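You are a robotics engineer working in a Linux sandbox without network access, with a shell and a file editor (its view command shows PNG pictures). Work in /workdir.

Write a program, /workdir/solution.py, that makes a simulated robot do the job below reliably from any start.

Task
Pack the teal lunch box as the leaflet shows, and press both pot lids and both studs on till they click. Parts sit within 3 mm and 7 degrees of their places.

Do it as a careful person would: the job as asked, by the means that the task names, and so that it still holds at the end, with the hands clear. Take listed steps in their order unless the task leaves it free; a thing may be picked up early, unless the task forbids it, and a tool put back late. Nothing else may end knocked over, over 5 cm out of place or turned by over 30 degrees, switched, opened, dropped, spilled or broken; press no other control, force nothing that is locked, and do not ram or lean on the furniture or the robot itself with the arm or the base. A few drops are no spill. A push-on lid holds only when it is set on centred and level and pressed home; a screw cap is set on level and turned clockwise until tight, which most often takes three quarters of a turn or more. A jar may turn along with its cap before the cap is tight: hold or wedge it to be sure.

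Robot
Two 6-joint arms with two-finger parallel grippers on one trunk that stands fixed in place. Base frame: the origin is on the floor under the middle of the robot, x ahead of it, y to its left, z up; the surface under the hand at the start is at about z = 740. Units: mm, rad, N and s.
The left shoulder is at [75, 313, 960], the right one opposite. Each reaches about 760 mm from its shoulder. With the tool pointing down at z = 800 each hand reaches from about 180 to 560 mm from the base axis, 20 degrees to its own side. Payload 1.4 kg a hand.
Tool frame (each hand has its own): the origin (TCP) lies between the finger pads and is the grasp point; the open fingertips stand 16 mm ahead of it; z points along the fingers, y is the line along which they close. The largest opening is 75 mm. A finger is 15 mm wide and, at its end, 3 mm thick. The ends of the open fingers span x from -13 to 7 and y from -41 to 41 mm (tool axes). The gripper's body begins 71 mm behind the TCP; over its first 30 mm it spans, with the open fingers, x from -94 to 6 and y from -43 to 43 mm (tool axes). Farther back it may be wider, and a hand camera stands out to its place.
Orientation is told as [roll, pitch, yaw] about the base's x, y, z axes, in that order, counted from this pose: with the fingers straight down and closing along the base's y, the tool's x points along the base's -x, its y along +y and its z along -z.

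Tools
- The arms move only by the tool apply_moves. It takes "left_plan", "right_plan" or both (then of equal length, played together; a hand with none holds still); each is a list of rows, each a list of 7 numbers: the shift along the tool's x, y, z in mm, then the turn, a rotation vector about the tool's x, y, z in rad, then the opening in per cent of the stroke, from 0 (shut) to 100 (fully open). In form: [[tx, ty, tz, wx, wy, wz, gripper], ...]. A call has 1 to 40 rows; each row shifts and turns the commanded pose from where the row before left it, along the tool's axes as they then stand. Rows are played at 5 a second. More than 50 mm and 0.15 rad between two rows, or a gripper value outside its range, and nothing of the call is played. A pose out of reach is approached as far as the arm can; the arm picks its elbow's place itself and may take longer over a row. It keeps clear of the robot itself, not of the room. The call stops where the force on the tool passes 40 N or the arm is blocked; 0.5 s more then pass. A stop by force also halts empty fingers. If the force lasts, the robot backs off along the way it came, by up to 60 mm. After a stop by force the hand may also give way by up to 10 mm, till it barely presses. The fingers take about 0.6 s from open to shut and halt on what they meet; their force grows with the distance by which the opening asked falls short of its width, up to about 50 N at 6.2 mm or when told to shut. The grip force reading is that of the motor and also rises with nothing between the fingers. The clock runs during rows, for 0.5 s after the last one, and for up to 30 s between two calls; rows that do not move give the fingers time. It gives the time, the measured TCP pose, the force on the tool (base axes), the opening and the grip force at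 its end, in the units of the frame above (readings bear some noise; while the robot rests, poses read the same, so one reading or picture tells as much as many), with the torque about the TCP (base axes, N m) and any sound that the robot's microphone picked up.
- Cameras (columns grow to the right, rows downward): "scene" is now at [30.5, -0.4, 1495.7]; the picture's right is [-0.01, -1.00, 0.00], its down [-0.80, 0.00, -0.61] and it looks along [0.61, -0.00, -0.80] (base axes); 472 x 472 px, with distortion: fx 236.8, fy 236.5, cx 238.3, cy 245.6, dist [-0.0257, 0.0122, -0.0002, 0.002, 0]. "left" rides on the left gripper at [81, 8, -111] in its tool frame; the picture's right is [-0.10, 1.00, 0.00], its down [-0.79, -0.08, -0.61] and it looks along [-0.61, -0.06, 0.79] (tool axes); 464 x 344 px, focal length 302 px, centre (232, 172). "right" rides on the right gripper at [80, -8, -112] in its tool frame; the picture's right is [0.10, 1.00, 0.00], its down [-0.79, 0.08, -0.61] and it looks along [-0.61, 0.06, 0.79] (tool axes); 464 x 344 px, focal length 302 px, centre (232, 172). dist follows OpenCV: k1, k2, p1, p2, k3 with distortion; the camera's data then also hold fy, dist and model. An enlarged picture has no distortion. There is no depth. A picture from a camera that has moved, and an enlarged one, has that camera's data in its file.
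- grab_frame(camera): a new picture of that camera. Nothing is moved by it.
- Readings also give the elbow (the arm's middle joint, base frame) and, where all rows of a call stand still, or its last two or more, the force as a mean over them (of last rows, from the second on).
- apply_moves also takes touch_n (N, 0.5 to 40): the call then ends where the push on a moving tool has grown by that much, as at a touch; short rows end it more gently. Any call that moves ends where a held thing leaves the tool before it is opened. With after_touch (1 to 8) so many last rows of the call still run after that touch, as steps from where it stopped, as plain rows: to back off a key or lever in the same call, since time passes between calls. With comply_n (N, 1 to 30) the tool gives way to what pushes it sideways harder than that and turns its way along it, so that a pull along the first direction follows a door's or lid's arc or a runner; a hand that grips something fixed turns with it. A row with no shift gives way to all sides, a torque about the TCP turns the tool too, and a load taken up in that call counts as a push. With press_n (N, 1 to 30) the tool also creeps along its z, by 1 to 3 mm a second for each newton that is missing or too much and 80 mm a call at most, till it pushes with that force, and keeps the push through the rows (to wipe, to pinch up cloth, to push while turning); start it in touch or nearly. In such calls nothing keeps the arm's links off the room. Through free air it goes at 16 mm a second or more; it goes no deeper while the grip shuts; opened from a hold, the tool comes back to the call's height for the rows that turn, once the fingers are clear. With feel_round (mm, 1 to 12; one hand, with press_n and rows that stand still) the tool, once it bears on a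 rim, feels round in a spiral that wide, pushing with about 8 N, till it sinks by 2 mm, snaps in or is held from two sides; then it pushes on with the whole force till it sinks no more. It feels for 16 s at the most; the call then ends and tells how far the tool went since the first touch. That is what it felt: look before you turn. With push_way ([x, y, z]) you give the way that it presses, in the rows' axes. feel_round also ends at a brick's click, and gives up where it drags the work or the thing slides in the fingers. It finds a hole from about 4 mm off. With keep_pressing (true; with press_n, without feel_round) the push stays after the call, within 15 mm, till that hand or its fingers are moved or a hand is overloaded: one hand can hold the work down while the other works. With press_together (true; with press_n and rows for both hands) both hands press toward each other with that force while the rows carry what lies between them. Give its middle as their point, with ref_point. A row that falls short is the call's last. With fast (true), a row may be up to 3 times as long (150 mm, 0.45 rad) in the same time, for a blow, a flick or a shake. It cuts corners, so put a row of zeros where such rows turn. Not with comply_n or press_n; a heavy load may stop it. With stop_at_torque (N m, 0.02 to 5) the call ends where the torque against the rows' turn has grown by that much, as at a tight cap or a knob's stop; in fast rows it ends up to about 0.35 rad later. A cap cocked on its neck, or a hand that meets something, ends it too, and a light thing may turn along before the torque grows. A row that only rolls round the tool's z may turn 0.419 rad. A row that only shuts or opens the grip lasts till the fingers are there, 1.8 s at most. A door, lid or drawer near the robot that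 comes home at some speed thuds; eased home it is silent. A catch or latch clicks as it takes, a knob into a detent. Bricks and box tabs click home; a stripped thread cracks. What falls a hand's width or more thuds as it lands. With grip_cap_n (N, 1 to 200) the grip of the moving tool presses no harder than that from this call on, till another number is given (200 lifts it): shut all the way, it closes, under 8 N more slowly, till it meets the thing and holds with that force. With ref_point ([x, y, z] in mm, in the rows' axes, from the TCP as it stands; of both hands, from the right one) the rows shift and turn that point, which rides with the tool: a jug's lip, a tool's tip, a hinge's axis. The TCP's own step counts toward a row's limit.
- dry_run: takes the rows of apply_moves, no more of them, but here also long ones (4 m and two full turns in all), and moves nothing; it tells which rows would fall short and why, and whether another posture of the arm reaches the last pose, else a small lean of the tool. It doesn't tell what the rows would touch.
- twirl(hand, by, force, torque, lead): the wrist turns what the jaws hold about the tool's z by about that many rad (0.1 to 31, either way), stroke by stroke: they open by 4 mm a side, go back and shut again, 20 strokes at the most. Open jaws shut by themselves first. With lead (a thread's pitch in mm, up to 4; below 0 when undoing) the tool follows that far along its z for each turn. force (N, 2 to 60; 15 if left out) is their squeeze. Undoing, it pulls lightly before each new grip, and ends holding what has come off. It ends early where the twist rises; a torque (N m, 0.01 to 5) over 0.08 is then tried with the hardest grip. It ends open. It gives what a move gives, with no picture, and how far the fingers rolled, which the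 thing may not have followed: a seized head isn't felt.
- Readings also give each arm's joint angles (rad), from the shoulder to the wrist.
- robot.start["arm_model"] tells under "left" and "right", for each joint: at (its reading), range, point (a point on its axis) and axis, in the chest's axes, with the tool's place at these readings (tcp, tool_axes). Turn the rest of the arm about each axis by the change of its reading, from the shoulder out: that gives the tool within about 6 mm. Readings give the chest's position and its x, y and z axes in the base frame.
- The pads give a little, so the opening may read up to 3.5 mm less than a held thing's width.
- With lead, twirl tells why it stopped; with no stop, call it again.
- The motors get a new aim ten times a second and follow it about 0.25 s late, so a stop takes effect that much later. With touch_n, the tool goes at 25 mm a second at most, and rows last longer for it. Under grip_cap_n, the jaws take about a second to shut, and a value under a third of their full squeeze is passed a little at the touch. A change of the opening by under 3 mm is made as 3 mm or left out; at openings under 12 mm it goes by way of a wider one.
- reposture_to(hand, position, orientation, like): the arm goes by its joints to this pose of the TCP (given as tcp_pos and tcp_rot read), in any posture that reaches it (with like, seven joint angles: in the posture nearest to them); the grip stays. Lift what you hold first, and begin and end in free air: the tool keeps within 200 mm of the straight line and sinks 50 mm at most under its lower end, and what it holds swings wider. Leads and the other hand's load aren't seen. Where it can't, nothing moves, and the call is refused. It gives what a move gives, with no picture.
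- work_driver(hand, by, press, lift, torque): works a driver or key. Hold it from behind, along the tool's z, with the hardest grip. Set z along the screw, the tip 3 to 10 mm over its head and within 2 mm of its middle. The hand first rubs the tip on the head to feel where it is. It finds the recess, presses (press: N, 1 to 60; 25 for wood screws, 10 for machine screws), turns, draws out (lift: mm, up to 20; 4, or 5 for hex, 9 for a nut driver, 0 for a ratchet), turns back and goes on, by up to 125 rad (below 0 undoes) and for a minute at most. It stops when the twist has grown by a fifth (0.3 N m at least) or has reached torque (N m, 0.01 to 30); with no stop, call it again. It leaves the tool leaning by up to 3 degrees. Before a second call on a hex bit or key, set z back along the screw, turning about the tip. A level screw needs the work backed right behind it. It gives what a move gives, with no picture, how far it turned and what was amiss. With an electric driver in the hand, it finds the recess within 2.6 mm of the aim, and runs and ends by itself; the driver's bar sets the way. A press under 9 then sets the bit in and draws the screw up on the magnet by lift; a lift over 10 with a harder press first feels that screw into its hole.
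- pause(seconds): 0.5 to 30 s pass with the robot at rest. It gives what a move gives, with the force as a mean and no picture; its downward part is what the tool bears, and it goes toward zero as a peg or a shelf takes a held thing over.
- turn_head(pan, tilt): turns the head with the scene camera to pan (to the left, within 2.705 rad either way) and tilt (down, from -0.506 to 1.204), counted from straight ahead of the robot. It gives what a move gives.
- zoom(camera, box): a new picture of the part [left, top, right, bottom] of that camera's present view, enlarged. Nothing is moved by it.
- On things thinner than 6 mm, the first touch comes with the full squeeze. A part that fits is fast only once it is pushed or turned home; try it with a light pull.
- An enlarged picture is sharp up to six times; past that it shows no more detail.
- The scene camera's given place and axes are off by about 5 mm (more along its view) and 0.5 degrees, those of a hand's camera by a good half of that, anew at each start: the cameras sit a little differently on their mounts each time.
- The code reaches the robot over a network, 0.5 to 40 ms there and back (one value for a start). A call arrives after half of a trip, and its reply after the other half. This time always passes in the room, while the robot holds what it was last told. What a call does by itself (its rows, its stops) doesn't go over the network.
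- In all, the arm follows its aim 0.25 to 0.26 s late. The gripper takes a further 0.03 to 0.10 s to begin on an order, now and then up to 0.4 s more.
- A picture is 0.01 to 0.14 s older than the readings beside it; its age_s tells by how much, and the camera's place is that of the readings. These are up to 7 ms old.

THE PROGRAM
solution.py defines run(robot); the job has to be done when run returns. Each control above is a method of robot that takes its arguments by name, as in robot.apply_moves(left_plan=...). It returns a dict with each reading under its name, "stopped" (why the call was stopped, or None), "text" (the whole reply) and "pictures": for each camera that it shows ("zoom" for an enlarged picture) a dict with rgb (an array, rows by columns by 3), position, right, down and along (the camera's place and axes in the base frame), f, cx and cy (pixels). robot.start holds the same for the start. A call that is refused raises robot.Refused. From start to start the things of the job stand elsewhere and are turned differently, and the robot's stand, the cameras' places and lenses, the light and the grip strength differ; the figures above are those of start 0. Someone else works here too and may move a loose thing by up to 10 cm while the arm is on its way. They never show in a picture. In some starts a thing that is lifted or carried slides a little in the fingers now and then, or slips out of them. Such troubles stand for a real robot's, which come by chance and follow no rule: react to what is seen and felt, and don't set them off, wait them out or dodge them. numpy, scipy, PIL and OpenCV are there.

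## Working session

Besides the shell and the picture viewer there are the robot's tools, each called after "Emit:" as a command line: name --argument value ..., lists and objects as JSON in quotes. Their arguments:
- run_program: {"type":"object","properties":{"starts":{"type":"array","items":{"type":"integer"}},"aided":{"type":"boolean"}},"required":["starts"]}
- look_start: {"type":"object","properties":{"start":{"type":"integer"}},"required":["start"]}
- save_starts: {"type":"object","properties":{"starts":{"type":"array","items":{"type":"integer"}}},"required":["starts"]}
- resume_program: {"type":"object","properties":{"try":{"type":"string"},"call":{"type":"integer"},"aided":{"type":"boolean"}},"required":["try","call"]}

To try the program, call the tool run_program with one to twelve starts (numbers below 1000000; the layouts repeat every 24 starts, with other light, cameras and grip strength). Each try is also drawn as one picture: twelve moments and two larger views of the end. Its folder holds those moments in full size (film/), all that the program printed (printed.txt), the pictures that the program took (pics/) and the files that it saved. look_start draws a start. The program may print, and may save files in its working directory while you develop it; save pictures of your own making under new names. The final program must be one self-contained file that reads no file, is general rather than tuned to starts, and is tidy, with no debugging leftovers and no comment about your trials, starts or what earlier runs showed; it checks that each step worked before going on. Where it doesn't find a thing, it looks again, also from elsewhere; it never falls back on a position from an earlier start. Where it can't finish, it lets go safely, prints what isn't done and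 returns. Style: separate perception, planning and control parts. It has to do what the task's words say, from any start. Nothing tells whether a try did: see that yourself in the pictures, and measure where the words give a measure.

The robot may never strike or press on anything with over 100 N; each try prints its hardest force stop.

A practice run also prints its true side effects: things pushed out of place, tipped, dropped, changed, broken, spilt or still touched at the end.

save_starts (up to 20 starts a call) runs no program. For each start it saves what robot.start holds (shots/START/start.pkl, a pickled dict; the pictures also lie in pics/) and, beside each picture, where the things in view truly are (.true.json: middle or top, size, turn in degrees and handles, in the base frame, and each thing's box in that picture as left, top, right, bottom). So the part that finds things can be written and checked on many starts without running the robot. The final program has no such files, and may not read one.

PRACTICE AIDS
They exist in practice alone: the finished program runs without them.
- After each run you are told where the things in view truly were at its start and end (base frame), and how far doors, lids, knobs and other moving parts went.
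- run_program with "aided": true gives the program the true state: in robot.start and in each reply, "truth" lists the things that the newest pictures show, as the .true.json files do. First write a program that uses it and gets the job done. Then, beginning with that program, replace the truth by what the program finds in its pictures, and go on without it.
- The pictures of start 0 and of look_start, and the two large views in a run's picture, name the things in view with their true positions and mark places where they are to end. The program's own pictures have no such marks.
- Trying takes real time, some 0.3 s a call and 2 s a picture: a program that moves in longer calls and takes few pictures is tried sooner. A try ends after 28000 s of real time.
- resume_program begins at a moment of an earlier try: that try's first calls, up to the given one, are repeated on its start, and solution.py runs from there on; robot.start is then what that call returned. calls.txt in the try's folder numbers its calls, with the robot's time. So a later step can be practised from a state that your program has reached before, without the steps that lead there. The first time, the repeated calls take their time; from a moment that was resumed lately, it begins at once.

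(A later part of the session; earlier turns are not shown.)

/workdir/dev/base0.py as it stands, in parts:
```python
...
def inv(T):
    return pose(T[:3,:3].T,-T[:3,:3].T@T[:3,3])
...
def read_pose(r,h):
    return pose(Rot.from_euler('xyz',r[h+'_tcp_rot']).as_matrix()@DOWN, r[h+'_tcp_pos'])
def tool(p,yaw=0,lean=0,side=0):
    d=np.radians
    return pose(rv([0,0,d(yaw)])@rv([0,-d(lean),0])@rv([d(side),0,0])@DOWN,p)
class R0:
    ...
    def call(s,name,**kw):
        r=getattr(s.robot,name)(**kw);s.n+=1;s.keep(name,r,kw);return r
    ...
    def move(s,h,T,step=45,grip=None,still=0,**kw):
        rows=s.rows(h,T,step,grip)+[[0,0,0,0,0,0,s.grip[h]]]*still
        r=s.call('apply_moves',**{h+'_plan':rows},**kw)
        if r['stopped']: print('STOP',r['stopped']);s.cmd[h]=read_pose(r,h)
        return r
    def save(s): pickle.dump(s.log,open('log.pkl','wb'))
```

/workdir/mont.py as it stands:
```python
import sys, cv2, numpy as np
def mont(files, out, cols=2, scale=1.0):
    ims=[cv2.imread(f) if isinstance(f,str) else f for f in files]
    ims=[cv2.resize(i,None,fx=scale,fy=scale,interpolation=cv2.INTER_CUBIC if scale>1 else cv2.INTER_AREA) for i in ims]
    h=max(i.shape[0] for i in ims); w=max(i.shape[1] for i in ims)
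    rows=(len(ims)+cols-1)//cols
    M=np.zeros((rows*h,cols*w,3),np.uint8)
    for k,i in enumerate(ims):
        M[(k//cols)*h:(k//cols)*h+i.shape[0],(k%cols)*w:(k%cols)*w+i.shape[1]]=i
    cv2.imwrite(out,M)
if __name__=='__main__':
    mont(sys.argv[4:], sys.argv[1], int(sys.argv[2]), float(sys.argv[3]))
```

Emit:
run_program --starts '[0,4,7]' --aided true

```text
start 0: the program ran to its end; ended at 29 s after 35 calls; force stops 0; side effects: none; picture: runs/005_start0/film.png
truly, at the start (base frame, mm): teal lunch box middle [513.0, 111.0, 765.0], turned -93.0 degrees; ice pack middle [618.0, 487.0, 775.0], turned -90.0 degrees; divider middle [546.0, 315.0, 775.0], turned -90.0 degrees; divider middle [581.0, 315.0, 775.0], turned -90.0 degrees; divider middle [616.0, 315.0, 775.0], turned -90.0 degrees; ham sandwich middle [531.0, 603.0, 769.0], turned 77.0 degrees; ham sandwich middle [368.0, 158.0, 763.0], turned -69.0 degrees; cheese block middle [685.0, 529.0, 762.0], turned 81.0 degrees; flapjack middle [458.0, 307.0, 771.0], turned -90.0 degrees; cucumber chunk middle [341.0, 349.0, 762.0], turned 36.0 degrees; red pot middle [542.0, 475.0, 771.0], turned -90.0 degrees; yellow pot middle [542.0, 393.0, 771.0], turned -90.0 degrees; clear lunch box lid middle [566.0, -203.0, 778.0], turned -90.0 degrees; red pot lid middle [452.0, -88.0, 756.0], turned -90.0 degrees; yellow pot lid middle [323.0, 53.0, 746.0], turned -1.0 degrees; press stud middle [373.0, -265.0, 750.0], turned -69.0 degrees
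truly, at the end (base frame, mm): teal lunch box middle [513.0, 111.0, 765.0], turned -93.0 degrees; ice pack middle [618.0, 487.0, 775.0], turned -90.0 degrees; divider middle [546.0, 315.0, 775.0], turned -90.0 degrees; divider middle [581.0, 315.0, 775.0], turned -90.0 degrees; divider middle [616.0, 315.0, 775.0], turned -90.0 degrees; ham sandwich middle [531.0, 603.0, 769.0], turned 77.0 degrees; ham sandwich middle [368.0, 158.0, 763.0], turned -69.0 degrees; cheese block middle [685.0, 529.0, 762.0], turned 81.0 degrees; flapjack middle [458.0, 307.0, 771.0], turned -90.0 degrees; cucumber chunk middle [341.0, 349.0, 762.0], turned 36.0 degrees; red pot middle [542.0, 475.0, 771.0], turned -90.0 degrees; yellow pot middle [542.0, 393.0, 771.0], turned -90.0 degrees; clear lunch box lid middle [566.0, -203.0, 778.0], turned -90.0 degrees; red pot lid middle [452.0, -88.0, 756.0], turned -90.0 degrees; yellow pot lid middle [323.0, 53.0, 746.0], turned -1.0 degrees; press stud middle [373.0, -265.0, 750.0], turned -69.0 degrees
t 4.845141649246216
t 6.521004676818848
(-110, 20, 180) 0 0 [ 0.4 -0.5 -0.3] [0.412, 0.6, 0.0, 1.18, 1.358, 1.567, 0.41]
   pic 1.4320991039276123
(-110, 20, 120) 0 0 [-0.8  1.2 -0.9] [0.407, 0.627, 0.0, 1.375, 1.14, 1.567, 0.41]
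   pic 0.8271033763885498
(-80, 50, 90) 0 0 [-1.8  2.1 -0.4] [0.314, 0.733, 0.0, 1.321, 1.091, 1.567, 0.321]
   pic 0.8037261962890625
(-80, -30, 90) 0 0 [-1.9 -0.2  2.4] [0.48, 0.873, 0.0, 1.086, 1.18, 1.566, 0.478]
   pic 0.7915370464324951
(-60, 0, 90) -30 10 [-1.  -0.3  1.7] [0.452, 0.73, 0.0, 1.316, 0.93, 1.56, -0.066]
   pic 1.6661415100097656
(-40, 70, 100) -90 0 [-1.1  2.7  0.7] [0.375, 0.747, 0.0, 1.26, 1.133, 1.569, -1.19]
   pic 0.921165943145752
(0, 90, 120) -90 10 [ 0.4  1.4 -0.3] [0.244, 0.812, 0.0, 1.044, 1.237, 1.405, -1.318]
   pic 0.8723089694976807
(0, 30, 70) -90 20 [ 1.2  1.8 -0.8] [0.305, 0.86, 0.0, 1.157, 1.011, 1.244, -1.253]
   pic 1.4522457122802734
(-40, -20, 130) 60 0 [-0.2 -0.7  1.3] [0.374, 0.833, 0.0, 0.991, 1.314, 1.571, 1.417]
   pic 1.3593416213989258
(-20, 0, 110) 80 -20 [-1.   0.2  1.8] [0.202, 0.817, 0.0, 1.201, 1.119, 1.229, 1.599]
   pic 0.896888256072998
(0, 20, 70) 90 -25 [-0.1  1.4  1.8] [0.133, 0.848, 0.0, 1.347, 0.888, 1.143, 1.714]
   pic 0.6887068748474121
(-110, 20, 180) 0 0 [ 0.7 -1.2  0.2] [0.414, 0.6, 0.0, 1.18, 1.358, 1.569, 0.417]
   pic 1.3483662605285645
(-200, 150, 200) 0 0 [-0.4 -0.3  1.2] [0.131, 0.106, 0.0, 1.777, 1.255, 1.571, 0.138]
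   pic 0.8144025802612305
(-60, 200, 150) -60 0 [-1.2 -1.3 -0.7] [0.07, 0.581, 0.0, 1.328, 1.232, 1.571, -0.97]
   pic 1.0450997352600098
taken
t 55.5429425239563

start 4: the program ran to its end; ended at 29 s after 35 calls; force stops 0; side effects: none; picture: runs/005_start4/film.png
truly, at the start (base frame, mm): teal lunch box middle [491.0, 107.0, 765.0], turned -93.0 degrees; ice pack middle [686.0, 348.0, 765.0], turned 76.0 degrees; divider middle [546.0, 315.0, 775.0], turned -90.0 degrees; divider middle [581.0, 315.0, 775.0], turned -90.0 degrees; divider middle [616.0, 315.0, 775.0], turned -90.0 degrees; ham sandwich middle [311.0, 523.0, 763.0], turned 22.0 degrees; ham sandwich middle [335.0, 243.0, 763.0], turned 105.0 degrees; cheese block middle [542.0, 615.0, 756.0], turned -169.0 degrees; flapjack middle [458.0, 307.0, 771.0], turned -90.0 degrees; cucumber chunk middle [340.0, 321.0, 762.0], turned 131.0 degrees; red pot middle [542.0, 475.0, 771.0], turned -90.0 degrees; yellow pot middle [542.0, 393.0, 771.0], turned -90.0 degrees; clear lunch box lid middle [566.0, -203.0, 778.0], turned -90.0 degrees; red pot lid middle [452.0, -88.0, 756.0], turned -90.0 degrees; yellow pot lid middle [384.0, -251.0, 746.0], turned -4.0 degrees; press stud middle [454.0, -300.0, 760.0], turned -113.0 degrees
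truly, at the end (base frame, mm): teal lunch box middle [491.0, 107.0, 765.0], turned -93.0 degrees; ice pack middle [686.0, 348.0, 765.0], turned 76.0 degrees; divider middle [546.0, 315.0, 775.0], turned -90.0 degrees; divider middle [581.0, 315.0, 775.0], turned -90.0 degrees; divider middle [616.0, 315.0, 775.0], turned -90.0 degrees; ham sandwich middle [311.0, 523.0, 763.0], turned 22.0 degrees; ham sandwich middle [335.0, 243.0, 763.0], turned 105.0 degrees; cheese block middle [542.0, 615.0, 756.0], turned -169.0 degrees; flapjack middle [458.0, 307.0, 771.0], turned -90.0 degrees; cucumber chunk middle [340.0, 321.0, 762.0], turned 131.0 degrees; red pot middle [542.0, 475.0, 771.0], turned -90.0 degrees; yellow pot middle [542.0, 393.0, 771.0], turned -90.0 degrees; clear lunch box lid middle [566.0, -203.0, 778.0], turned -90.0 degrees; red pot lid middle [452.0, -88.0, 756.0], turned -90.0 degrees; yellow pot lid middle [384.0, -251.0, 746.0], turned -4.0 degrees; press stud middle [454.0, -300.0, 760.0], turned -113.0 degrees
t 4.914496421813965
t 6.6173255443573
(-110, 20, 180) 0 0 [ 0.1 -1.1  0.5] [0.445, 0.52, 0.0, 1.309, 1.309, 1.567, 0.442]
   pic 1.4543087482452393
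(-110, 20, 120) 0 0 [ 1.9 -1.9 -2.2] [0.449, 0.55, 0.0, 1.491, 1.103, 1.567, 0.445]
   pic 0.7955913543701172
(-80, 50, 90) 0 0 [ 2.7 -1.7 -1.4] [0.353, 0.642, 0.0, 1.47, 1.033, 1.569, 0.358]
   pic 0.8611001968383789
(-80, -30, 90) 0 0 [ 1.6 -1.2 -1.8] [0.517, 0.773, 0.0, 1.244, 1.117, 1.567, 0.511]
   pic 0.8369348049163818
(-60, 0, 90) -30 10 [ 1.4  0.  -0.3] [0.482, 0.642, 0.0, 1.459, 0.871, 1.566, -0.038]
   pic 1.2758078575134277
(-40, 70, 100) -90 0 [-0.5  0.1  1.8] [0.401, 0.661, 0.0, 1.408, 1.073, 1.564, -1.164]
   pic 1.404083013534546
(0, 90, 120) -90 10 [ 0.3  0.7 -0.2] [0.267, 0.71, 0.0, 1.22, 1.159, 1.405, -1.295]
   pic 0.8740952014923096
(0, 30, 70) -90 20 [-1.4 -1.2 -1.2] [0.335, 0.77, 0.0, 1.314, 0.941, 1.248, -1.222]
   pic 1.3602838516235352
(-40, -20, 130) 60 0 [0.2 0.6 1. ] [0.401, 0.733, 0.0, 1.162, 1.244, 1.571, 1.443]
   pic 1.6121642589569092
(-20, 0, 110) 80 -20 [-0.3  1.1  0.6] [0.222, 0.726, 0.0, 1.356, 1.049, 1.225, 1.613]
   pic 0.9647307395935059
(0, 20, 70) 90 -25 [ 0.3  1.2 -1.3] [0.147, 0.761, 0.0, 1.492, 0.822, 1.145, 1.724]
   pic 0.8760919570922852
(-110, 20, 180) 0 0 [ 0.5 -0.6  0.9] [0.443, 0.522, 0.0, 1.307, 1.314, 1.567, 0.447]
   pic 1.4145748615264893
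(-200, 150, 200) 0 0 [1.7 1.7 0.1] [0.15, 0.021, 0.0, 1.864, 1.258, 1.573, 0.154]
   pic 1.0536129474639893
(-60, 200, 150) -60 0 [ 0.6 -1.3 -0.7] [0.079, 0.483, 0.0, 1.478, 1.176, 1.571, -0.967]
   pic 0.9211866855621338
taken
t 56.00906205177307

start 7: the program ran to its end; ended at 29 s after 35 calls; force stops 0; side effects: none; picture: runs/005_start7/film.png
truly, at the start (base frame, mm): teal lunch box middle [515.0, 112.0, 765.0], turned -90.0 degrees; ice pack middle [684.0, 435.0, 765.0], turned 74.0 degrees; divider middle [546.0, 315.0, 775.0], turned -90.0 degrees; divider middle [581.0, 315.0, 775.0], turned -90.0 degrees; divider middle [616.0, 315.0, 775.0], turned -90.0 degrees; ham sandwich middle [458.0, 545.0, 773.0], turned -90.0 degrees; ham sandwich middle [310.0, 148.0, 763.0], turned -104.0 degrees; cheese block middle [710.0, 291.0, 762.0], turned -82.0 degrees; flapjack middle [458.0, 307.0, 771.0], turned -90.0 degrees; cucumber chunk middle [438.0, 373.0, 772.0], turned 71.0 degrees; red pot middle [355.0, 510.0, 761.0], turned -107.0 degrees; yellow pot middle [542.0, 393.0, 771.0], turned -90.0 degrees; clear lunch box lid middle [566.0, -203.0, 778.0], turned -90.0 degrees; red pot lid middle [452.0, -88.0, 756.0], turned -90.0 degrees; yellow pot lid middle [245.0, -234.0, 746.0], turned -173.0 degrees; press stud middle [653.0, -15.0, 750.0], turned 130.0 degrees
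truly, at the end (base frame, mm): teal lunch box middle [515.0, 112.0, 765.0], turned -90.0 degrees; ice pack middle [684.0, 435.0, 765.0], turned 74.0 degrees; divider middle [546.0, 315.0, 775.0], turned -90.0 degrees; divider middle [581.0, 315.0, 775.0], turned -90.0 degrees; divider middle [616.0, 315.0, 775.0], turned -90.0 degrees; ham sandwich middle [458.0, 545.0, 773.0], turned -90.0 degrees; ham sandwich middle [310.0, 148.0, 763.0], turned -104.0 degrees; cheese block middle [710.0, 291.0, 762.0], turned -82.0 degrees; flapjack middle [458.0, 307.0, 771.0], turned -90.0 degrees; cucumber chunk middle [438.0, 373.0, 772.0], turned 71.0 degrees; red pot middle [355.0, 510.0, 761.0], turned -107.0 degrees; yellow pot middle [542.0, 393.0, 771.0], turned -90.0 degrees; clear lunch box lid middle [566.0, -203.0, 778.0], turned -90.0 degrees; red pot lid middle [452.0, -88.0, 756.0], turned -90.0 degrees; yellow pot lid middle [245.0, -234.0, 746.0], turned -173.0 degrees; press stud middle [653.0, -15.0, 750.0], turned 130.0 degrees
t 4.919232606887817
t 6.614190578460693
(-110, 20, 180) 0 0 [ 1.3  0.4 -0.7] [0.407, 0.6, 0.0, 1.178, 1.358, 1.567, 0.403]
   pic 1.2931180000305176
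(-110, 20, 120) 0 0 [ 1.5 -0.5 -1.3] [0.408, 0.625, 0.0, 1.375, 1.138, 1.567, 0.405]
   pic 0.8159463405609131
(-80, 50, 90) 0 0 [ 0.7  0.3 -0.7] [0.316, 0.728, 0.0, 1.33, 1.086, 1.567, 0.323]
   pic 0.8398799896240234
(-80, -30, 90) 0 0 [ 0.  -0.6 -1. ] [0.48, 0.869, 0.0, 1.079, 1.19, 1.567, 0.476]
   pic 0.8447449207305908
(-60, 0, 90) -30 10 [1.5 0.2 1.6] [0.447, 0.723, 0.0, 1.33, 0.922, 1.562, -0.073]
   pic 1.1243233680725098
(-40, 70, 100) -90 0 [-1.7 -1.   2. ] [0.375, 0.742, 0.0, 1.271, 1.129, 1.567, -1.19]
   pic 1.339667558670044
(0, 90, 120) -90 10 [ 0.6  0.1 -1.4] [0.243, 0.812, 0.0, 1.04, 1.239, 1.405, -1.321]
   pic 0.8340549468994141
(0, 30, 70) -90 20 [-0.3  0.8 -1.1] [0.304, 0.867, 0.0, 1.143, 1.021, 1.241, -1.255]
   pic 1.3864779472351074
(-40, -20, 130) 60 0 [0.4 0.5 1.7] [0.372, 0.84, 0.0, 0.983, 1.319, 1.569, 1.41]
   pic 1.4332432746887207
(-20, 0, 110) 80 -20 [-1.4  1.   1.1] [0.199, 0.822, 0.0, 1.19, 1.124, 1.23, 1.593]
   pic 0.8748183250427246
(0, 20, 70) 90 -25 [-0.2  1.1  0. ] [0.127, 0.853, 0.0, 1.332, 0.901, 1.145, 1.707]
   pic 0.7292001247406006
(-110, 20, 180) 0 0 [ 0.9 -1.6  1.3] [0.41, 0.614, 0.0, 1.166, 1.365, 1.567, 0.417]
   pic 1.336566686630249
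(-200, 150, 200) 0 0 [ 0.4 -1.3  1.1] [0.129, 0.113, 0.0, 1.768, 1.262, 1.569, 0.136]
   pic 0.7829563617706299
(-60, 200, 150) -60 0 [-1.1  0.4 -0.9] [0.065, 0.59, 0.0, 1.312, 1.236, 1.571, -0.983]
   pic 0.8888957500457764
taken
t 54.54911828041077
```

```bash
cd /workdir; ls runs/005_start0 runs/005_start0/pics | tr '\n' ' '; python3 mont.py tmp/a.png 3 1.0 $(ls runs/005_start0/pics/*_left.png | tail -14 | head -12); python3 mont.py tmp/b.png 3 1.0 $(ls runs/005_start0/pics/*_zoom.png)
```

```text
runs/005_start0: calls.txt film film.png log.pkl pics printed.txt solution.py  runs/005_start0/pics: 000_left.json 000_left.png 000_right.json 000_right.png 000_scene.json 000_scene.png 002_zoom.json 002_zoom.png 003_zoom.json 003_zoom.png 004_zoom.json 004_zoom.png 007_left.json 007_left.png 009_left.json 009_left.png 011_left.json 011_left.png 013_left.json 013_left.png 016_left.json 016_left.png 018_left.json 018_left.png 019_zoom.json 019_zoom.png 021_left.json 021_left.png 023_left.json 023_left.png 026_left.json 026_left.png 028_left.json 028_left.png 029_zoom.json 029_zoom.png 031_left.json 031_left.png 034_left.json 034_left.png 036_left.json 036_left.png 037_zoom.json 037_zoom.png 039_left.json 039_left.png 
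```

View /workdir/tmp/a.png

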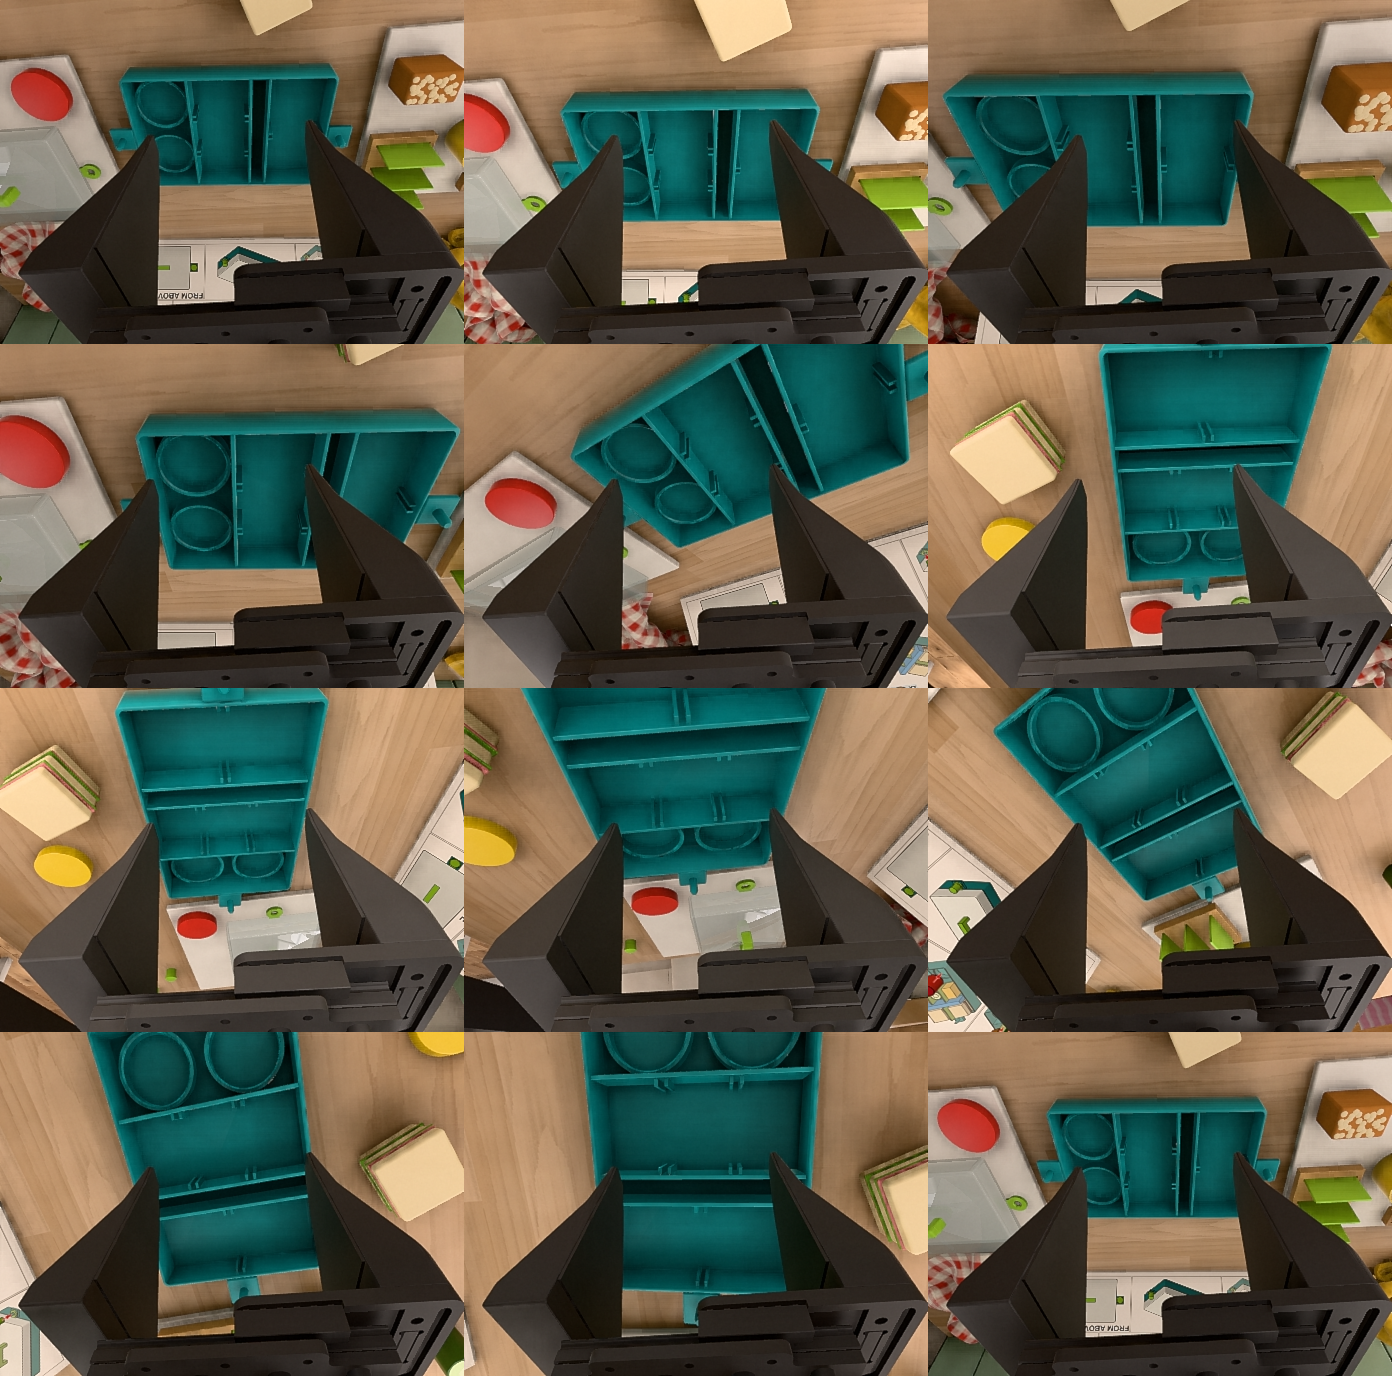

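View /workdir/tmp/b.png

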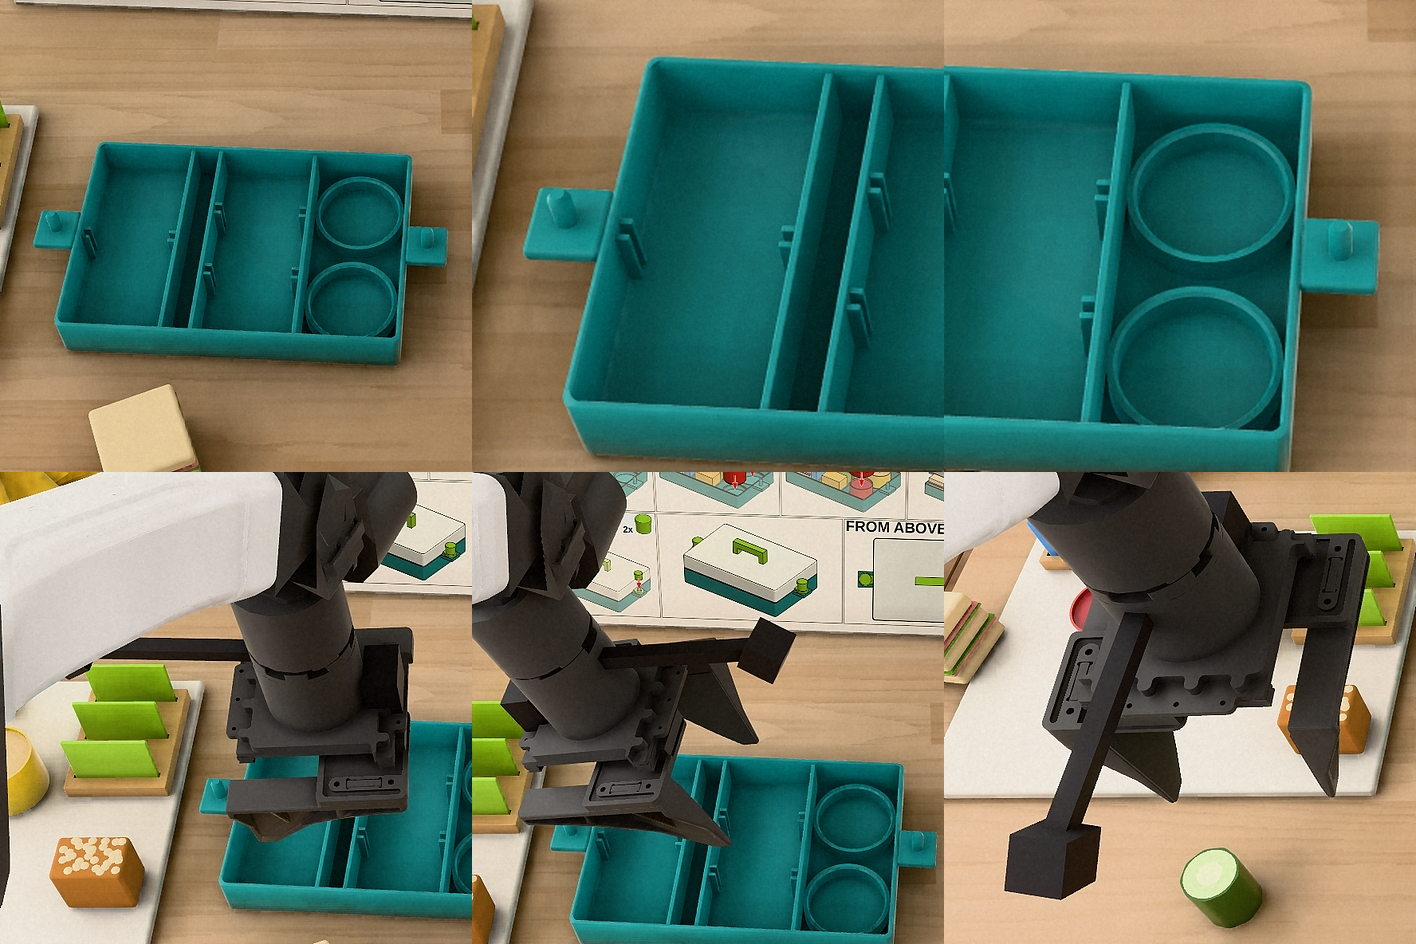

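```bash
cd /workdir; mkdir -p src; cat > src/a_geom.py <<'EOF'
# ----------------------------------------------------------------------------------------------
# Geometry
# ----------------------------------------------------------------------------------------------

EX, EY, EZ = np.eye(3)
DOWN = np.diag([-1.0, 1.0, -1.0])  # tool axes with the fingers down, closing along the base's y


def unit(v):
    return np.asarray(v, float) / (np.linalg.norm(v, axis=-1, keepdims=True) + 1e-12)


def turn(vector):
    return cv2.Rodrigues(np.asarray(vector, float))[0]


def turn_vector(R):
    return Rotation.from_matrix(R).as_rotvec()


def turn_onto(a, b):
    """The smallest rotation that takes the direction a to b."""
    axis = np.cross(a, b)
    return turn(unit(axis) * np.arctan2(np.linalg.norm(axis), np.dot(a, b)))


def pose(R=np.eye(3), p=(0, 0, 0)):
    T = np.eye(4)
    T[:3, :3], T[:3, 3] = R, p
    return T


def shift(x, y, z):
    return pose(p=(x, y, z))


def spin(axis, degrees):
    return pose(turn(axis * np.radians(degrees)))


def inverse(T):
    return pose(T[:3, :3].T, -T[:3, :3].T @ T[:3, 3])


def apply(T, points):
    return np.asarray(points, float) @ T[:3, :3].T + T[:3, 3]


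def nudged(T, step):
    """T shifted by step[:3] and turned about its own origin by step[3:], in the outer axes."""
    return pose(turn(step[3:]) @ T[:3, :3], T[:3, 3] + step[:3])


def difference(T, origin):
    """The step that nudges origin onto T."""
    return np.r_[T[:3, 3] - origin[:3, 3], turn_vector(T[:3, :3] @ origin[:3, :3].T)]


def raised(T, height):
    return shift(0, 0, height) @ T


def gap(A, B):
    """Distance (mm) and angle (degrees) between two poses."""
    step = difference(A, B)
    return np.linalg.norm(step[:3]), np.degrees(np.linalg.norm(step[3:]))


def between(A, B, share):
    return nudged(A, difference(B, A) * share)


def heading(T):
    return np.degrees(np.arctan2(T[1, 0], T[0, 0]))


def ring(radius, z, count=48, centre=(0, 0)):
    angle = np.arange(count) * 2 * np.pi / count
    return np.c_[centre[0] + radius * np.cos(angle), centre[1] + radius * np.sin(angle), np.full(count, float(z))]


def rectangle(xs, ys, z, corner=0.0):
    """Outline of a level rectangle with rounded corners."""
    points = []
    for k, (x, y) in enumerate([(xs[1] - corner, ys[1] - corner), (xs[0] + corner, ys[1] - corner),
                                (xs[0] + corner, ys[0] + corner), (xs[1] - corner, ys[0] + corner)]):
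        for angle in (k + np.linspace(0, 1, 5 if corner else 1)) * np.pi / 2:
            points.append((x + corner * np.cos(angle), y + corner * np.sin(angle), z))
    return np.array(points, float)


def layers(zs, edge):
    """Heights and insets of the slices through a prism whose top and bottom edges are rounded."""
    angles = np.linspace(0, np.pi / 2, 4) if edge else [0.0]
    return [(z + way * edge * (1 - np.sin(a)), edge * (1 - np.cos(a))) for z, way in zip(zs, (1, -1)) for a in angles]


def block(xs, ys, zs, edge=0.0, corner=0.0):
    corner = max(corner, edge)
    return np.vstack([rectangle((xs[0] + d, xs[1] - d), (ys[0] + d, ys[1] - d), z, corner - d)
                      for z, d in layers(zs, edge)])


def cylinder(radius, zs, edge=0.0, centre=(0, 0), count=48):
    return np.vstack([ring(radius - d, z, count, centre) for z, d in layers(zs, edge)])


def both(size):
    return -size / 2, size / 2


class Solid:
    """A convex body, as the planes that bound it."""

    def __init__(self, corners):
        self.corners = np.asarray(corners, float)
        planes = ConvexHull(self.corners).equations
        _, first = np.unique(planes.round(3) + 0.0, axis=0, return_index=True)
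        self.normals, self.offsets = planes[first, :3], planes[first, 3]
        self.centre = (self.corners.min(0) + self.corners.max(0)) / 2
        self.radius = np.linalg.norm(self.corners - self.centre, axis=1).max()

    def distance(self, points):
        """Distance of the points from the body, never overstated; negative inside."""
        return (points @ self.normals.T + self.offsets).max(axis=-1)

    def hides(self, eye, points, margin):
        """Which points the body, grown by margin, hides from the eye."""
        start = self.normals @ eye + self.offsets - margin
        slope = (points - eye) @ self.normals.T
        slope = np.where(np.abs(slope) < 1e-9, 1e-9, slope)
        share = -start / slope
        enter = np.where(slope < 0, share, 0.0).max(axis=1)
        leave = np.where(slope > 0, share, 1.0).min(axis=1)
        return (enter < leave) & (enter < 1.0)


EOF
cat > src/_head.py <<'EOF'
import itertools
from dataclasses import dataclass, field

import cv2
import numpy as np
from scipy.optimize import least_squares
from scipy.spatial import ConvexHull
from scipy.spatial.transform import Rotation


EOF
cat > dev/common.py <<'EOF'
import sys,glob,json,pickle,os
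sys.path.insert(0,'/workdir')
def load_src(*names,g=None):
    g=g if g is not None else {}
    for n in ('_head',)+names:
        f=f'/workdir/src/{n}.py'
        exec(compile(open(f).read(),f,'exec'),g)
    return g
import cv2, numpy as np
np.set_printoptions(precision=2,suppress=True,linewidth=220)
def old_pics(run):
    log=pickle.load(open(run+'/log.pkl','rb'))
    fs=sorted(f for f in glob.glob(run+'/pics/*.png') if not os.path.basename(f).startswith('000'))
    E=[e for e in log[1:] if e['pictures']]
    assert len(E)==len(fs),(len(E),len(fs))
    out=[]
    for e,f in zip(E,fs):
        d=dict(list(e['pictures'].values())[0]);d['rgb']=cv2.imread(f)[:,:,::-1].copy();d['camera']=e['kw']['camera'];d['state']=e['state'];d['file']=f;d['cmd']=e['cmd'];d['zoom']=e['call']=='zoom'
        out.append(d)
    return log,out
EOF
cat > dev/t1.py <<'EOF'
from common import *
load_src('a_geom',g=globals())
log,P=old_pics('/workdir/runs/005_start0')
def ray(p,uv): return p['along']+p['right']*(uv[0]-p['cx'])/p['f']+p['down']*(uv[1]-p['cy'])/p['f']
def at(p,uv,z):
    r=ray(p,uv);return p['position']+r*(z-p['position'][2])/r[2]
B=shift(513,111,740)@spin(EZ,-93)
for z in (770,775):
  print(z)
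  for name,k,uv in [('BL',1,(648,58)),('FL',1,(562,403)),('w1 back',1,(831,75)),('w1 front',1,(766,407)),('w2b',1,(880,78)),('w2f',1,(822,410)),('BR',2,(1311,82)),('FR',2,(1288,440)),('w3b',2,(1126,84)),('w3f',2,(1086,420)),('tabL',1,(537,186)),('tabL',1,(524,253)),('tabR',2,(1379,222)),('tabR',2,(1378,287)),('slotL',1,(628,228)),('slotL2',1,(786,236)),('s2',1,(878,183)),('s3',1,(855,298)),('s2r',2,(1101,190)),('s3r',2,(1088,308))]:
    print('  ',name,apply(inverse(B),at(P[k],(uv[0]-472*k,uv[1]),z)))
for name,k,uv,z in [('FL bottom',1,(578,445),740),('ringB',2,(1212,193),755),('ringF',2,(1198,362),755),('ringBl',2,(1129,193),755),('ringBr',2,(1296,193),755),('pegL',1,(559,194),790),('pegR',2,(1341,227),790)]:
    print('  ',name,apply(inverse(B),at(P[k],(uv[0]-472*k,uv[1]),z)))
EOF
cd dev; python3 t1.py
```

```text
770
   BL [-106.65   71.04   30.  ]
   FL [-107.57  -72.2    30.  ]
   w1 back [-39.15  66.5   30.  ]
   w1 front [-40.36 -70.49  30.  ]
   w2b [-21.3   65.99  30.  ]
   w2f [-21.83 -70.73  30.  ]
   BR [110.06  70.33  30.  ]
   FR [109.58 -75.19  30.  ]
   w3b [43.81 66.27 30.  ]
   w3f [ 43.41 -70.97  30.  ]
   tabL [-134.62   13.22   30.  ]
   tabL [-133.01  -14.62   30.  ]
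   tabR [136.36  11.12  30.  ]
   tabR [136.85 -15.3   30.  ]
   slotL [-99.41  -2.73  30.  ]
   slotL2 [-44.4   -3.42  30.  ]
   s2 [-15.76  20.16  30.  ]
   s3 [-17.12 -27.26  30.  ]
   s2r [39.37 19.88 30.  ]
   s3r [ 39.73 -28.27  30.  ]
775
   BL [-104.97   67.27   35.  ]
   FL [-105.89  -74.98   35.  ]
   w1 back [-37.94  62.76  35.  ]
   w1 front [-39.14 -73.29  35.  ]
   w2b [-20.21  62.26  35.  ]
   w2f [-20.74 -73.52  35.  ]
   BR [110.24  66.57  35.  ]
   FR [109.76 -77.95  35.  ]
   w3b [44.45 62.54 35.  ]
   w3f [ 44.05 -73.76  35.  ]
   tabL [-132.75    9.85   35.  ]
   tabL [-131.15  -17.8    35.  ]
   tabR [136.36   7.77  35.  ]
   tabR [136.85 -18.48  35.  ]
   slotL [-97.79  -5.99  35.  ]
   slotL2 [-43.16  -6.67  35.  ]
   s2 [-14.72  16.74  35.  ]
   s3 [-16.06 -30.35  35.  ]
   s2r [40.04 16.47 35.  ]
   s3r [ 40.39 -31.36  35.  ]
   FL bottom [-108.82  -71.33    0.  ]
   ringB [76.81 30.72 15.  ]
   ringF [ 77.04 -38.58  15.  ]
   ringBl [47.41 29.32 15.  ]
   ringBr [106.56  32.14  15.  ]
   pegL [-118.98   -3.17   50.  ]
   pegR [123.72  -4.92  50.  ]
```

```bash
cd /workdir; cat dev/base0.py | sed 's/if a!=.rgb.}/}/' > dev/base1.py; cat dev/base1.py > solution.py; cat >> solution.py <<'EOF'
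def run(robot):
    R=R0(robot);t0=time.time()
    tr={}
    for t in robot.start['truth']: tr.setdefault(t['name'],np.array(t['centre']))
    B=tr['teal lunch box']
    cams={h:inv(read_pose(robot.start,h))@pose(np.array([robot.start['pictures'][h][k] for k in('right','down','along')]).T,robot.start['pictures'][h]['position']) for h in('left','right')}
    def zoom_hand(h,p,size):
        C=read_pose(R.last,h)@cams[h];v=inv(C)@np.r_[p,1];u=232+301.5*v[0]/v[2];w=172+301.5*v[1]/v[2];hf=size/2*301.5/v[2]
        box=[int(max(0,u-hf*1.33)),int(max(0,w-hf)),int(min(464,u+hf*1.33)),int(min(344,w+hf))]
        try: return R.call('zoom',camera=h,box=box)
        except robot.Refused as e: print(e,box)
    def look(h,T,*zs):
        R.move(h,T,still=1);R.call('grab_frame',camera=h)
        for p,s in zs: zoom_hand(h,p,s)
    L=tr['clear lunch box lid'];S=tr['press stud']
    look('right',tool(S+[-10,0,70],0,0),(S,50))
    look('right',tool(S+[-35,0,40],0,25),(S,50))
    look('right',tool(L+[-80,0,80],0,10),(L+[0,0,20],100))
    look('right',tool(L+[-60,120,50],20,15),(L+[0,122,-25],60),(L+[0,20,20],100))
    look('right',tool(L+[-40,-60,110],90,20),(L+[0,0,20],100))
    look('right',tool(B+[-40,-125,70],20,15),(B+[0,-122,15],60))
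    R.move('right',tool([200,-480,1000]))
    look('left',tool(B+[0,70,60],-90,15),(B+[0,40,0],60),(B+[0,-40,0],80))
    look('left',tool(B+[0,50,60],90,-30),(B+[0,20,0],70),(B+[0,-40,0],80))
    look('left',tool(B+[-40,0,60],-15,10),(B+[-20,20,0],70))
    D=tr['divider']
    look('left',tool(D+[-50,0,70],0,10),(D+[30,0,-10],130))
    look('left',tool(D+[10,40,70],-80,0,15),(D+[30,0,-10],130))
    I=tr['ice pack']
    look('left',tool(I+[-110,-30,80],15,10),(I,130))
    for g in (100,60,20,0):
        R.move('left',tool([330,250,950],0,0),grip=g,still=3);R.call('grab_frame',camera='left')
    sc=robot.start['pictures']['scene']
    def zoom_at(p,half):
        v=np.array(p)-sc['position'];u=sc['cx']+sc['f']*(v@sc['right'])/(v@sc['along']);w=sc['cy']+sc['f']*(v@sc['down'])/(v@sc['along'])
        return R.call('zoom',camera='scene',box=[int(u-half),int(w-half),int(u+half),int(w+half)])
    # the right camera views the left gripper
    R.move('right',tool([330,-20,950],90,50))
    for yaw,g in((0,100),(0,0),(-45,100),(-90,100),(-90,0),(50,100)):
        R.move('left',tool([330,130,950],yaw,0),grip=g,still=3);R.call('grab_frame',camera='right')
    R.save()
EOF
```

```text
(no output)
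```

Emit:
run_program --starts '[0,8]' --aided true

```text
start 0: the program ran to its end; ended at 60 s after 61 calls; force stops 0; side effects: none; picture: runs/006_start0/film.png
truly, at the start (base frame, mm): teal lunch box middle [513.0, 111.0, 765.0], turned -93.0 degrees; ice pack middle [618.0, 487.0, 775.0], turned -90.0 degrees; divider middle [546.0, 315.0, 775.0], turned -90.0 degrees; divider middle [581.0, 315.0, 775.0], turned -90.0 degrees; divider middle [616.0, 315.0, 775.0], turned -90.0 degrees; ham sandwich middle [531.0, 603.0, 769.0], turned 77.0 degrees; ham sandwich middle [368.0, 158.0, 763.0], turned -69.0 degrees; cheese block middle [685.0, 529.0, 762.0], turned 81.0 degrees; flapjack middle [458.0, 307.0, 771.0], turned -90.0 degrees; cucumber chunk middle [341.0, 349.0, 762.0], turned 36.0 degrees; red pot middle [542.0, 475.0, 771.0], turned -90.0 degrees; yellow pot middle [542.0, 393.0, 771.0], turned -90.0 degrees; clear lunch box lid middle [566.0, -203.0, 778.0], turned -90.0 degrees; red pot lid middle [452.0, -88.0, 756.0], turned -90.0 degrees; yellow pot lid middle [323.0, 53.0, 746.0], turned -1.0 degrees; press stud middle [373.0, -265.0, 750.0], turned -69.0 degrees
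truly, at the end (base frame, mm): teal lunch box middle [513.0, 111.0, 765.0], turned -93.0 degrees; ice pack middle [618.0, 487.0, 775.0], turned -90.0 degrees; divider middle [546.0, 315.0, 775.0], turned -90.0 degrees; divider middle [581.0, 315.0, 775.0], turned -90.0 degrees; divider middle [616.0, 315.0, 775.0], turned -90.0 degrees; ham sandwich middle [531.0, 603.0, 769.0], turned 77.0 degrees; ham sandwich middle [368.0, 158.0, 763.0], turned -69.0 degrees; cheese block middle [685.0, 529.0, 762.0], turned 81.0 degrees; flapjack middle [458.0, 307.0, 771.0], turned -90.0 degrees; cucumber chunk middle [341.0, 349.0, 762.0], turned 36.0 degrees; red pot middle [542.0, 475.0, 771.0], turned -90.0 degrees; yellow pot middle [542.0, 393.0, 771.0], turned -90.0 degrees; clear lunch box lid middle [566.0, -203.0, 778.0], turned -90.0 degrees; red pot lid middle [452.0, -88.0, 756.0], turned -90.0 degrees; yellow pot lid middle [323.0, 53.0, 746.0], turned -1.0 degrees; press stud middle [373.0, -265.0, 750.0], turned -69.0 degrees

start 8: the program ran to its end; ended at 59 s after 61 calls; force stops 0; side effects: none; picture: runs/006_start8/film.png
truly, at the start (base frame, mm): teal lunch box middle [462.0, 63.0, 765.0], turned -88.0 degrees; ice pack middle [505.0, 509.0, 775.0], turned -98.0 degrees; divider middle [496.0, 265.0, 775.0], turned -90.0 degrees; divider middle [531.0, 265.0, 775.0], turned -90.0 degrees; divider middle [566.0, 265.0, 775.0], turned -90.0 degrees; ham sandwich middle [186.0, 314.0, 763.0], turned -107.0 degrees; ham sandwich middle [391.0, 433.0, 773.0], turned 174.0 degrees; cheese block middle [323.0, 180.0, 762.0], turned 92.0 degrees; flapjack middle [408.0, 257.0, 771.0], turned -90.0 degrees; cucumber chunk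 middle [660.0, 329.0, 762.0], turned -10.0 degrees; red pot middle [346.0, 561.0, 761.0], turned -76.0 degrees; yellow pot middle [492.0, 343.0, 771.0], turned -90.0 degrees; clear lunch box lid middle [516.0, -253.0, 778.0], turned -90.0 degrees; red pot lid middle [402.0, -138.0, 756.0], turned -90.0 degrees; yellow pot lid middle [402.0, -218.0, 756.0], turned -90.0 degrees; press stud middle [332.0, -335.0, 750.0], turned -158.0 degrees
truly, at the end (base frame, mm): teal lunch box middle [462.0, 63.0, 765.0], turned -88.0 degrees; ice pack middle [505.0, 509.0, 775.0], turned -98.0 degrees; divider middle [496.0, 265.0, 775.0], turned -90.0 degrees; divider middle [531.0, 265.0, 775.0], turned -90.0 degrees; divider middle [566.0, 265.0, 775.0], turned -90.0 degrees; ham sandwich middle [186.0, 314.0, 763.0], turned -107.0 degrees; ham sandwich middle [391.0, 433.0, 773.0], turned 174.0 degrees; cheese block middle [323.0, 180.0, 762.0], turned 92.0 degrees; flapjack middle [408.0, 257.0, 771.0], turned -90.0 degrees; cucumber chunk middle [660.0, 329.0, 762.0], turned -10.0 degrees; red pot middle [346.0, 561.0, 761.0], turned -76.0 degrees; yellow pot middle [492.0, 343.0, 771.0], turned -90.0 degrees; clear lunch box lid middle [516.0, -253.0, 778.0], turned -90.0 degrees; red pot lid middle [402.0, -138.0, 756.0], turned -90.0 degrees; yellow pot lid middle [402.0, -218.0, 756.0], turned -90.0 degrees; press stud middle [332.0, -335.0, 750.0], turned -158.0 degrees
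```

```bash
cd /workdir; cat >> dev/common.py <<'EOF'
def new_pics(run):
    log=pickle.load(open(run+'/log.pkl','rb'))
    out=[]
    for e in log[1:]:
        if e['pictures']:
            d=dict(list(e['pictures'].values())[0]);d['camera']=e['kw']['camera'];d['state']=e['state'];d['cmd']=e['cmd'];d['zoom']=e['call']=='zoom';out.append(d)
    return log,out
from mont import mont
def show(ims,out='/workdir/tmp/a.png',cols=3,scale=1.0,labels=None):
    L=[]
    for k,i in enumerate(ims):
        i=np.ascontiguousarray(i[:,:,::-1])
        if labels is not None: cv2.putText(i,str(labels[k]),(4,16),0,0.55,(255,0,255),2)
        L.append(i)
    mont(L,out,cols,scale)
EOF
cd dev; python3 -c "
from common import *
log,P=new_pics('/workdir/runs/006_start0');log,Q=new_pics('/workdir/runs/006_start8')
Z=[k for k,p in enumerate(P) if p['zoom']];print(Z,len(P),[P[k]['rgb'].shape for k in Z][:3])
ks=Z[:12]
show([P[k]['rgb'] for k in ks],labels=ks)
ks=Z[12:]+list(range(len(P)-8,len(P)))
show([P[k]['rgb'] for k in ks]+[Q[1]['rgb']],'/workdir/tmp/b.png',labels=ks+['q'])
"
```

```text
[1, 3, 5, 7, 8, 10, 12, 14, 15, 17, 18, 20, 22, 24, 26] 37 [(344, 464, 3), (344, 464, 3), (344, 464, 3)]
```

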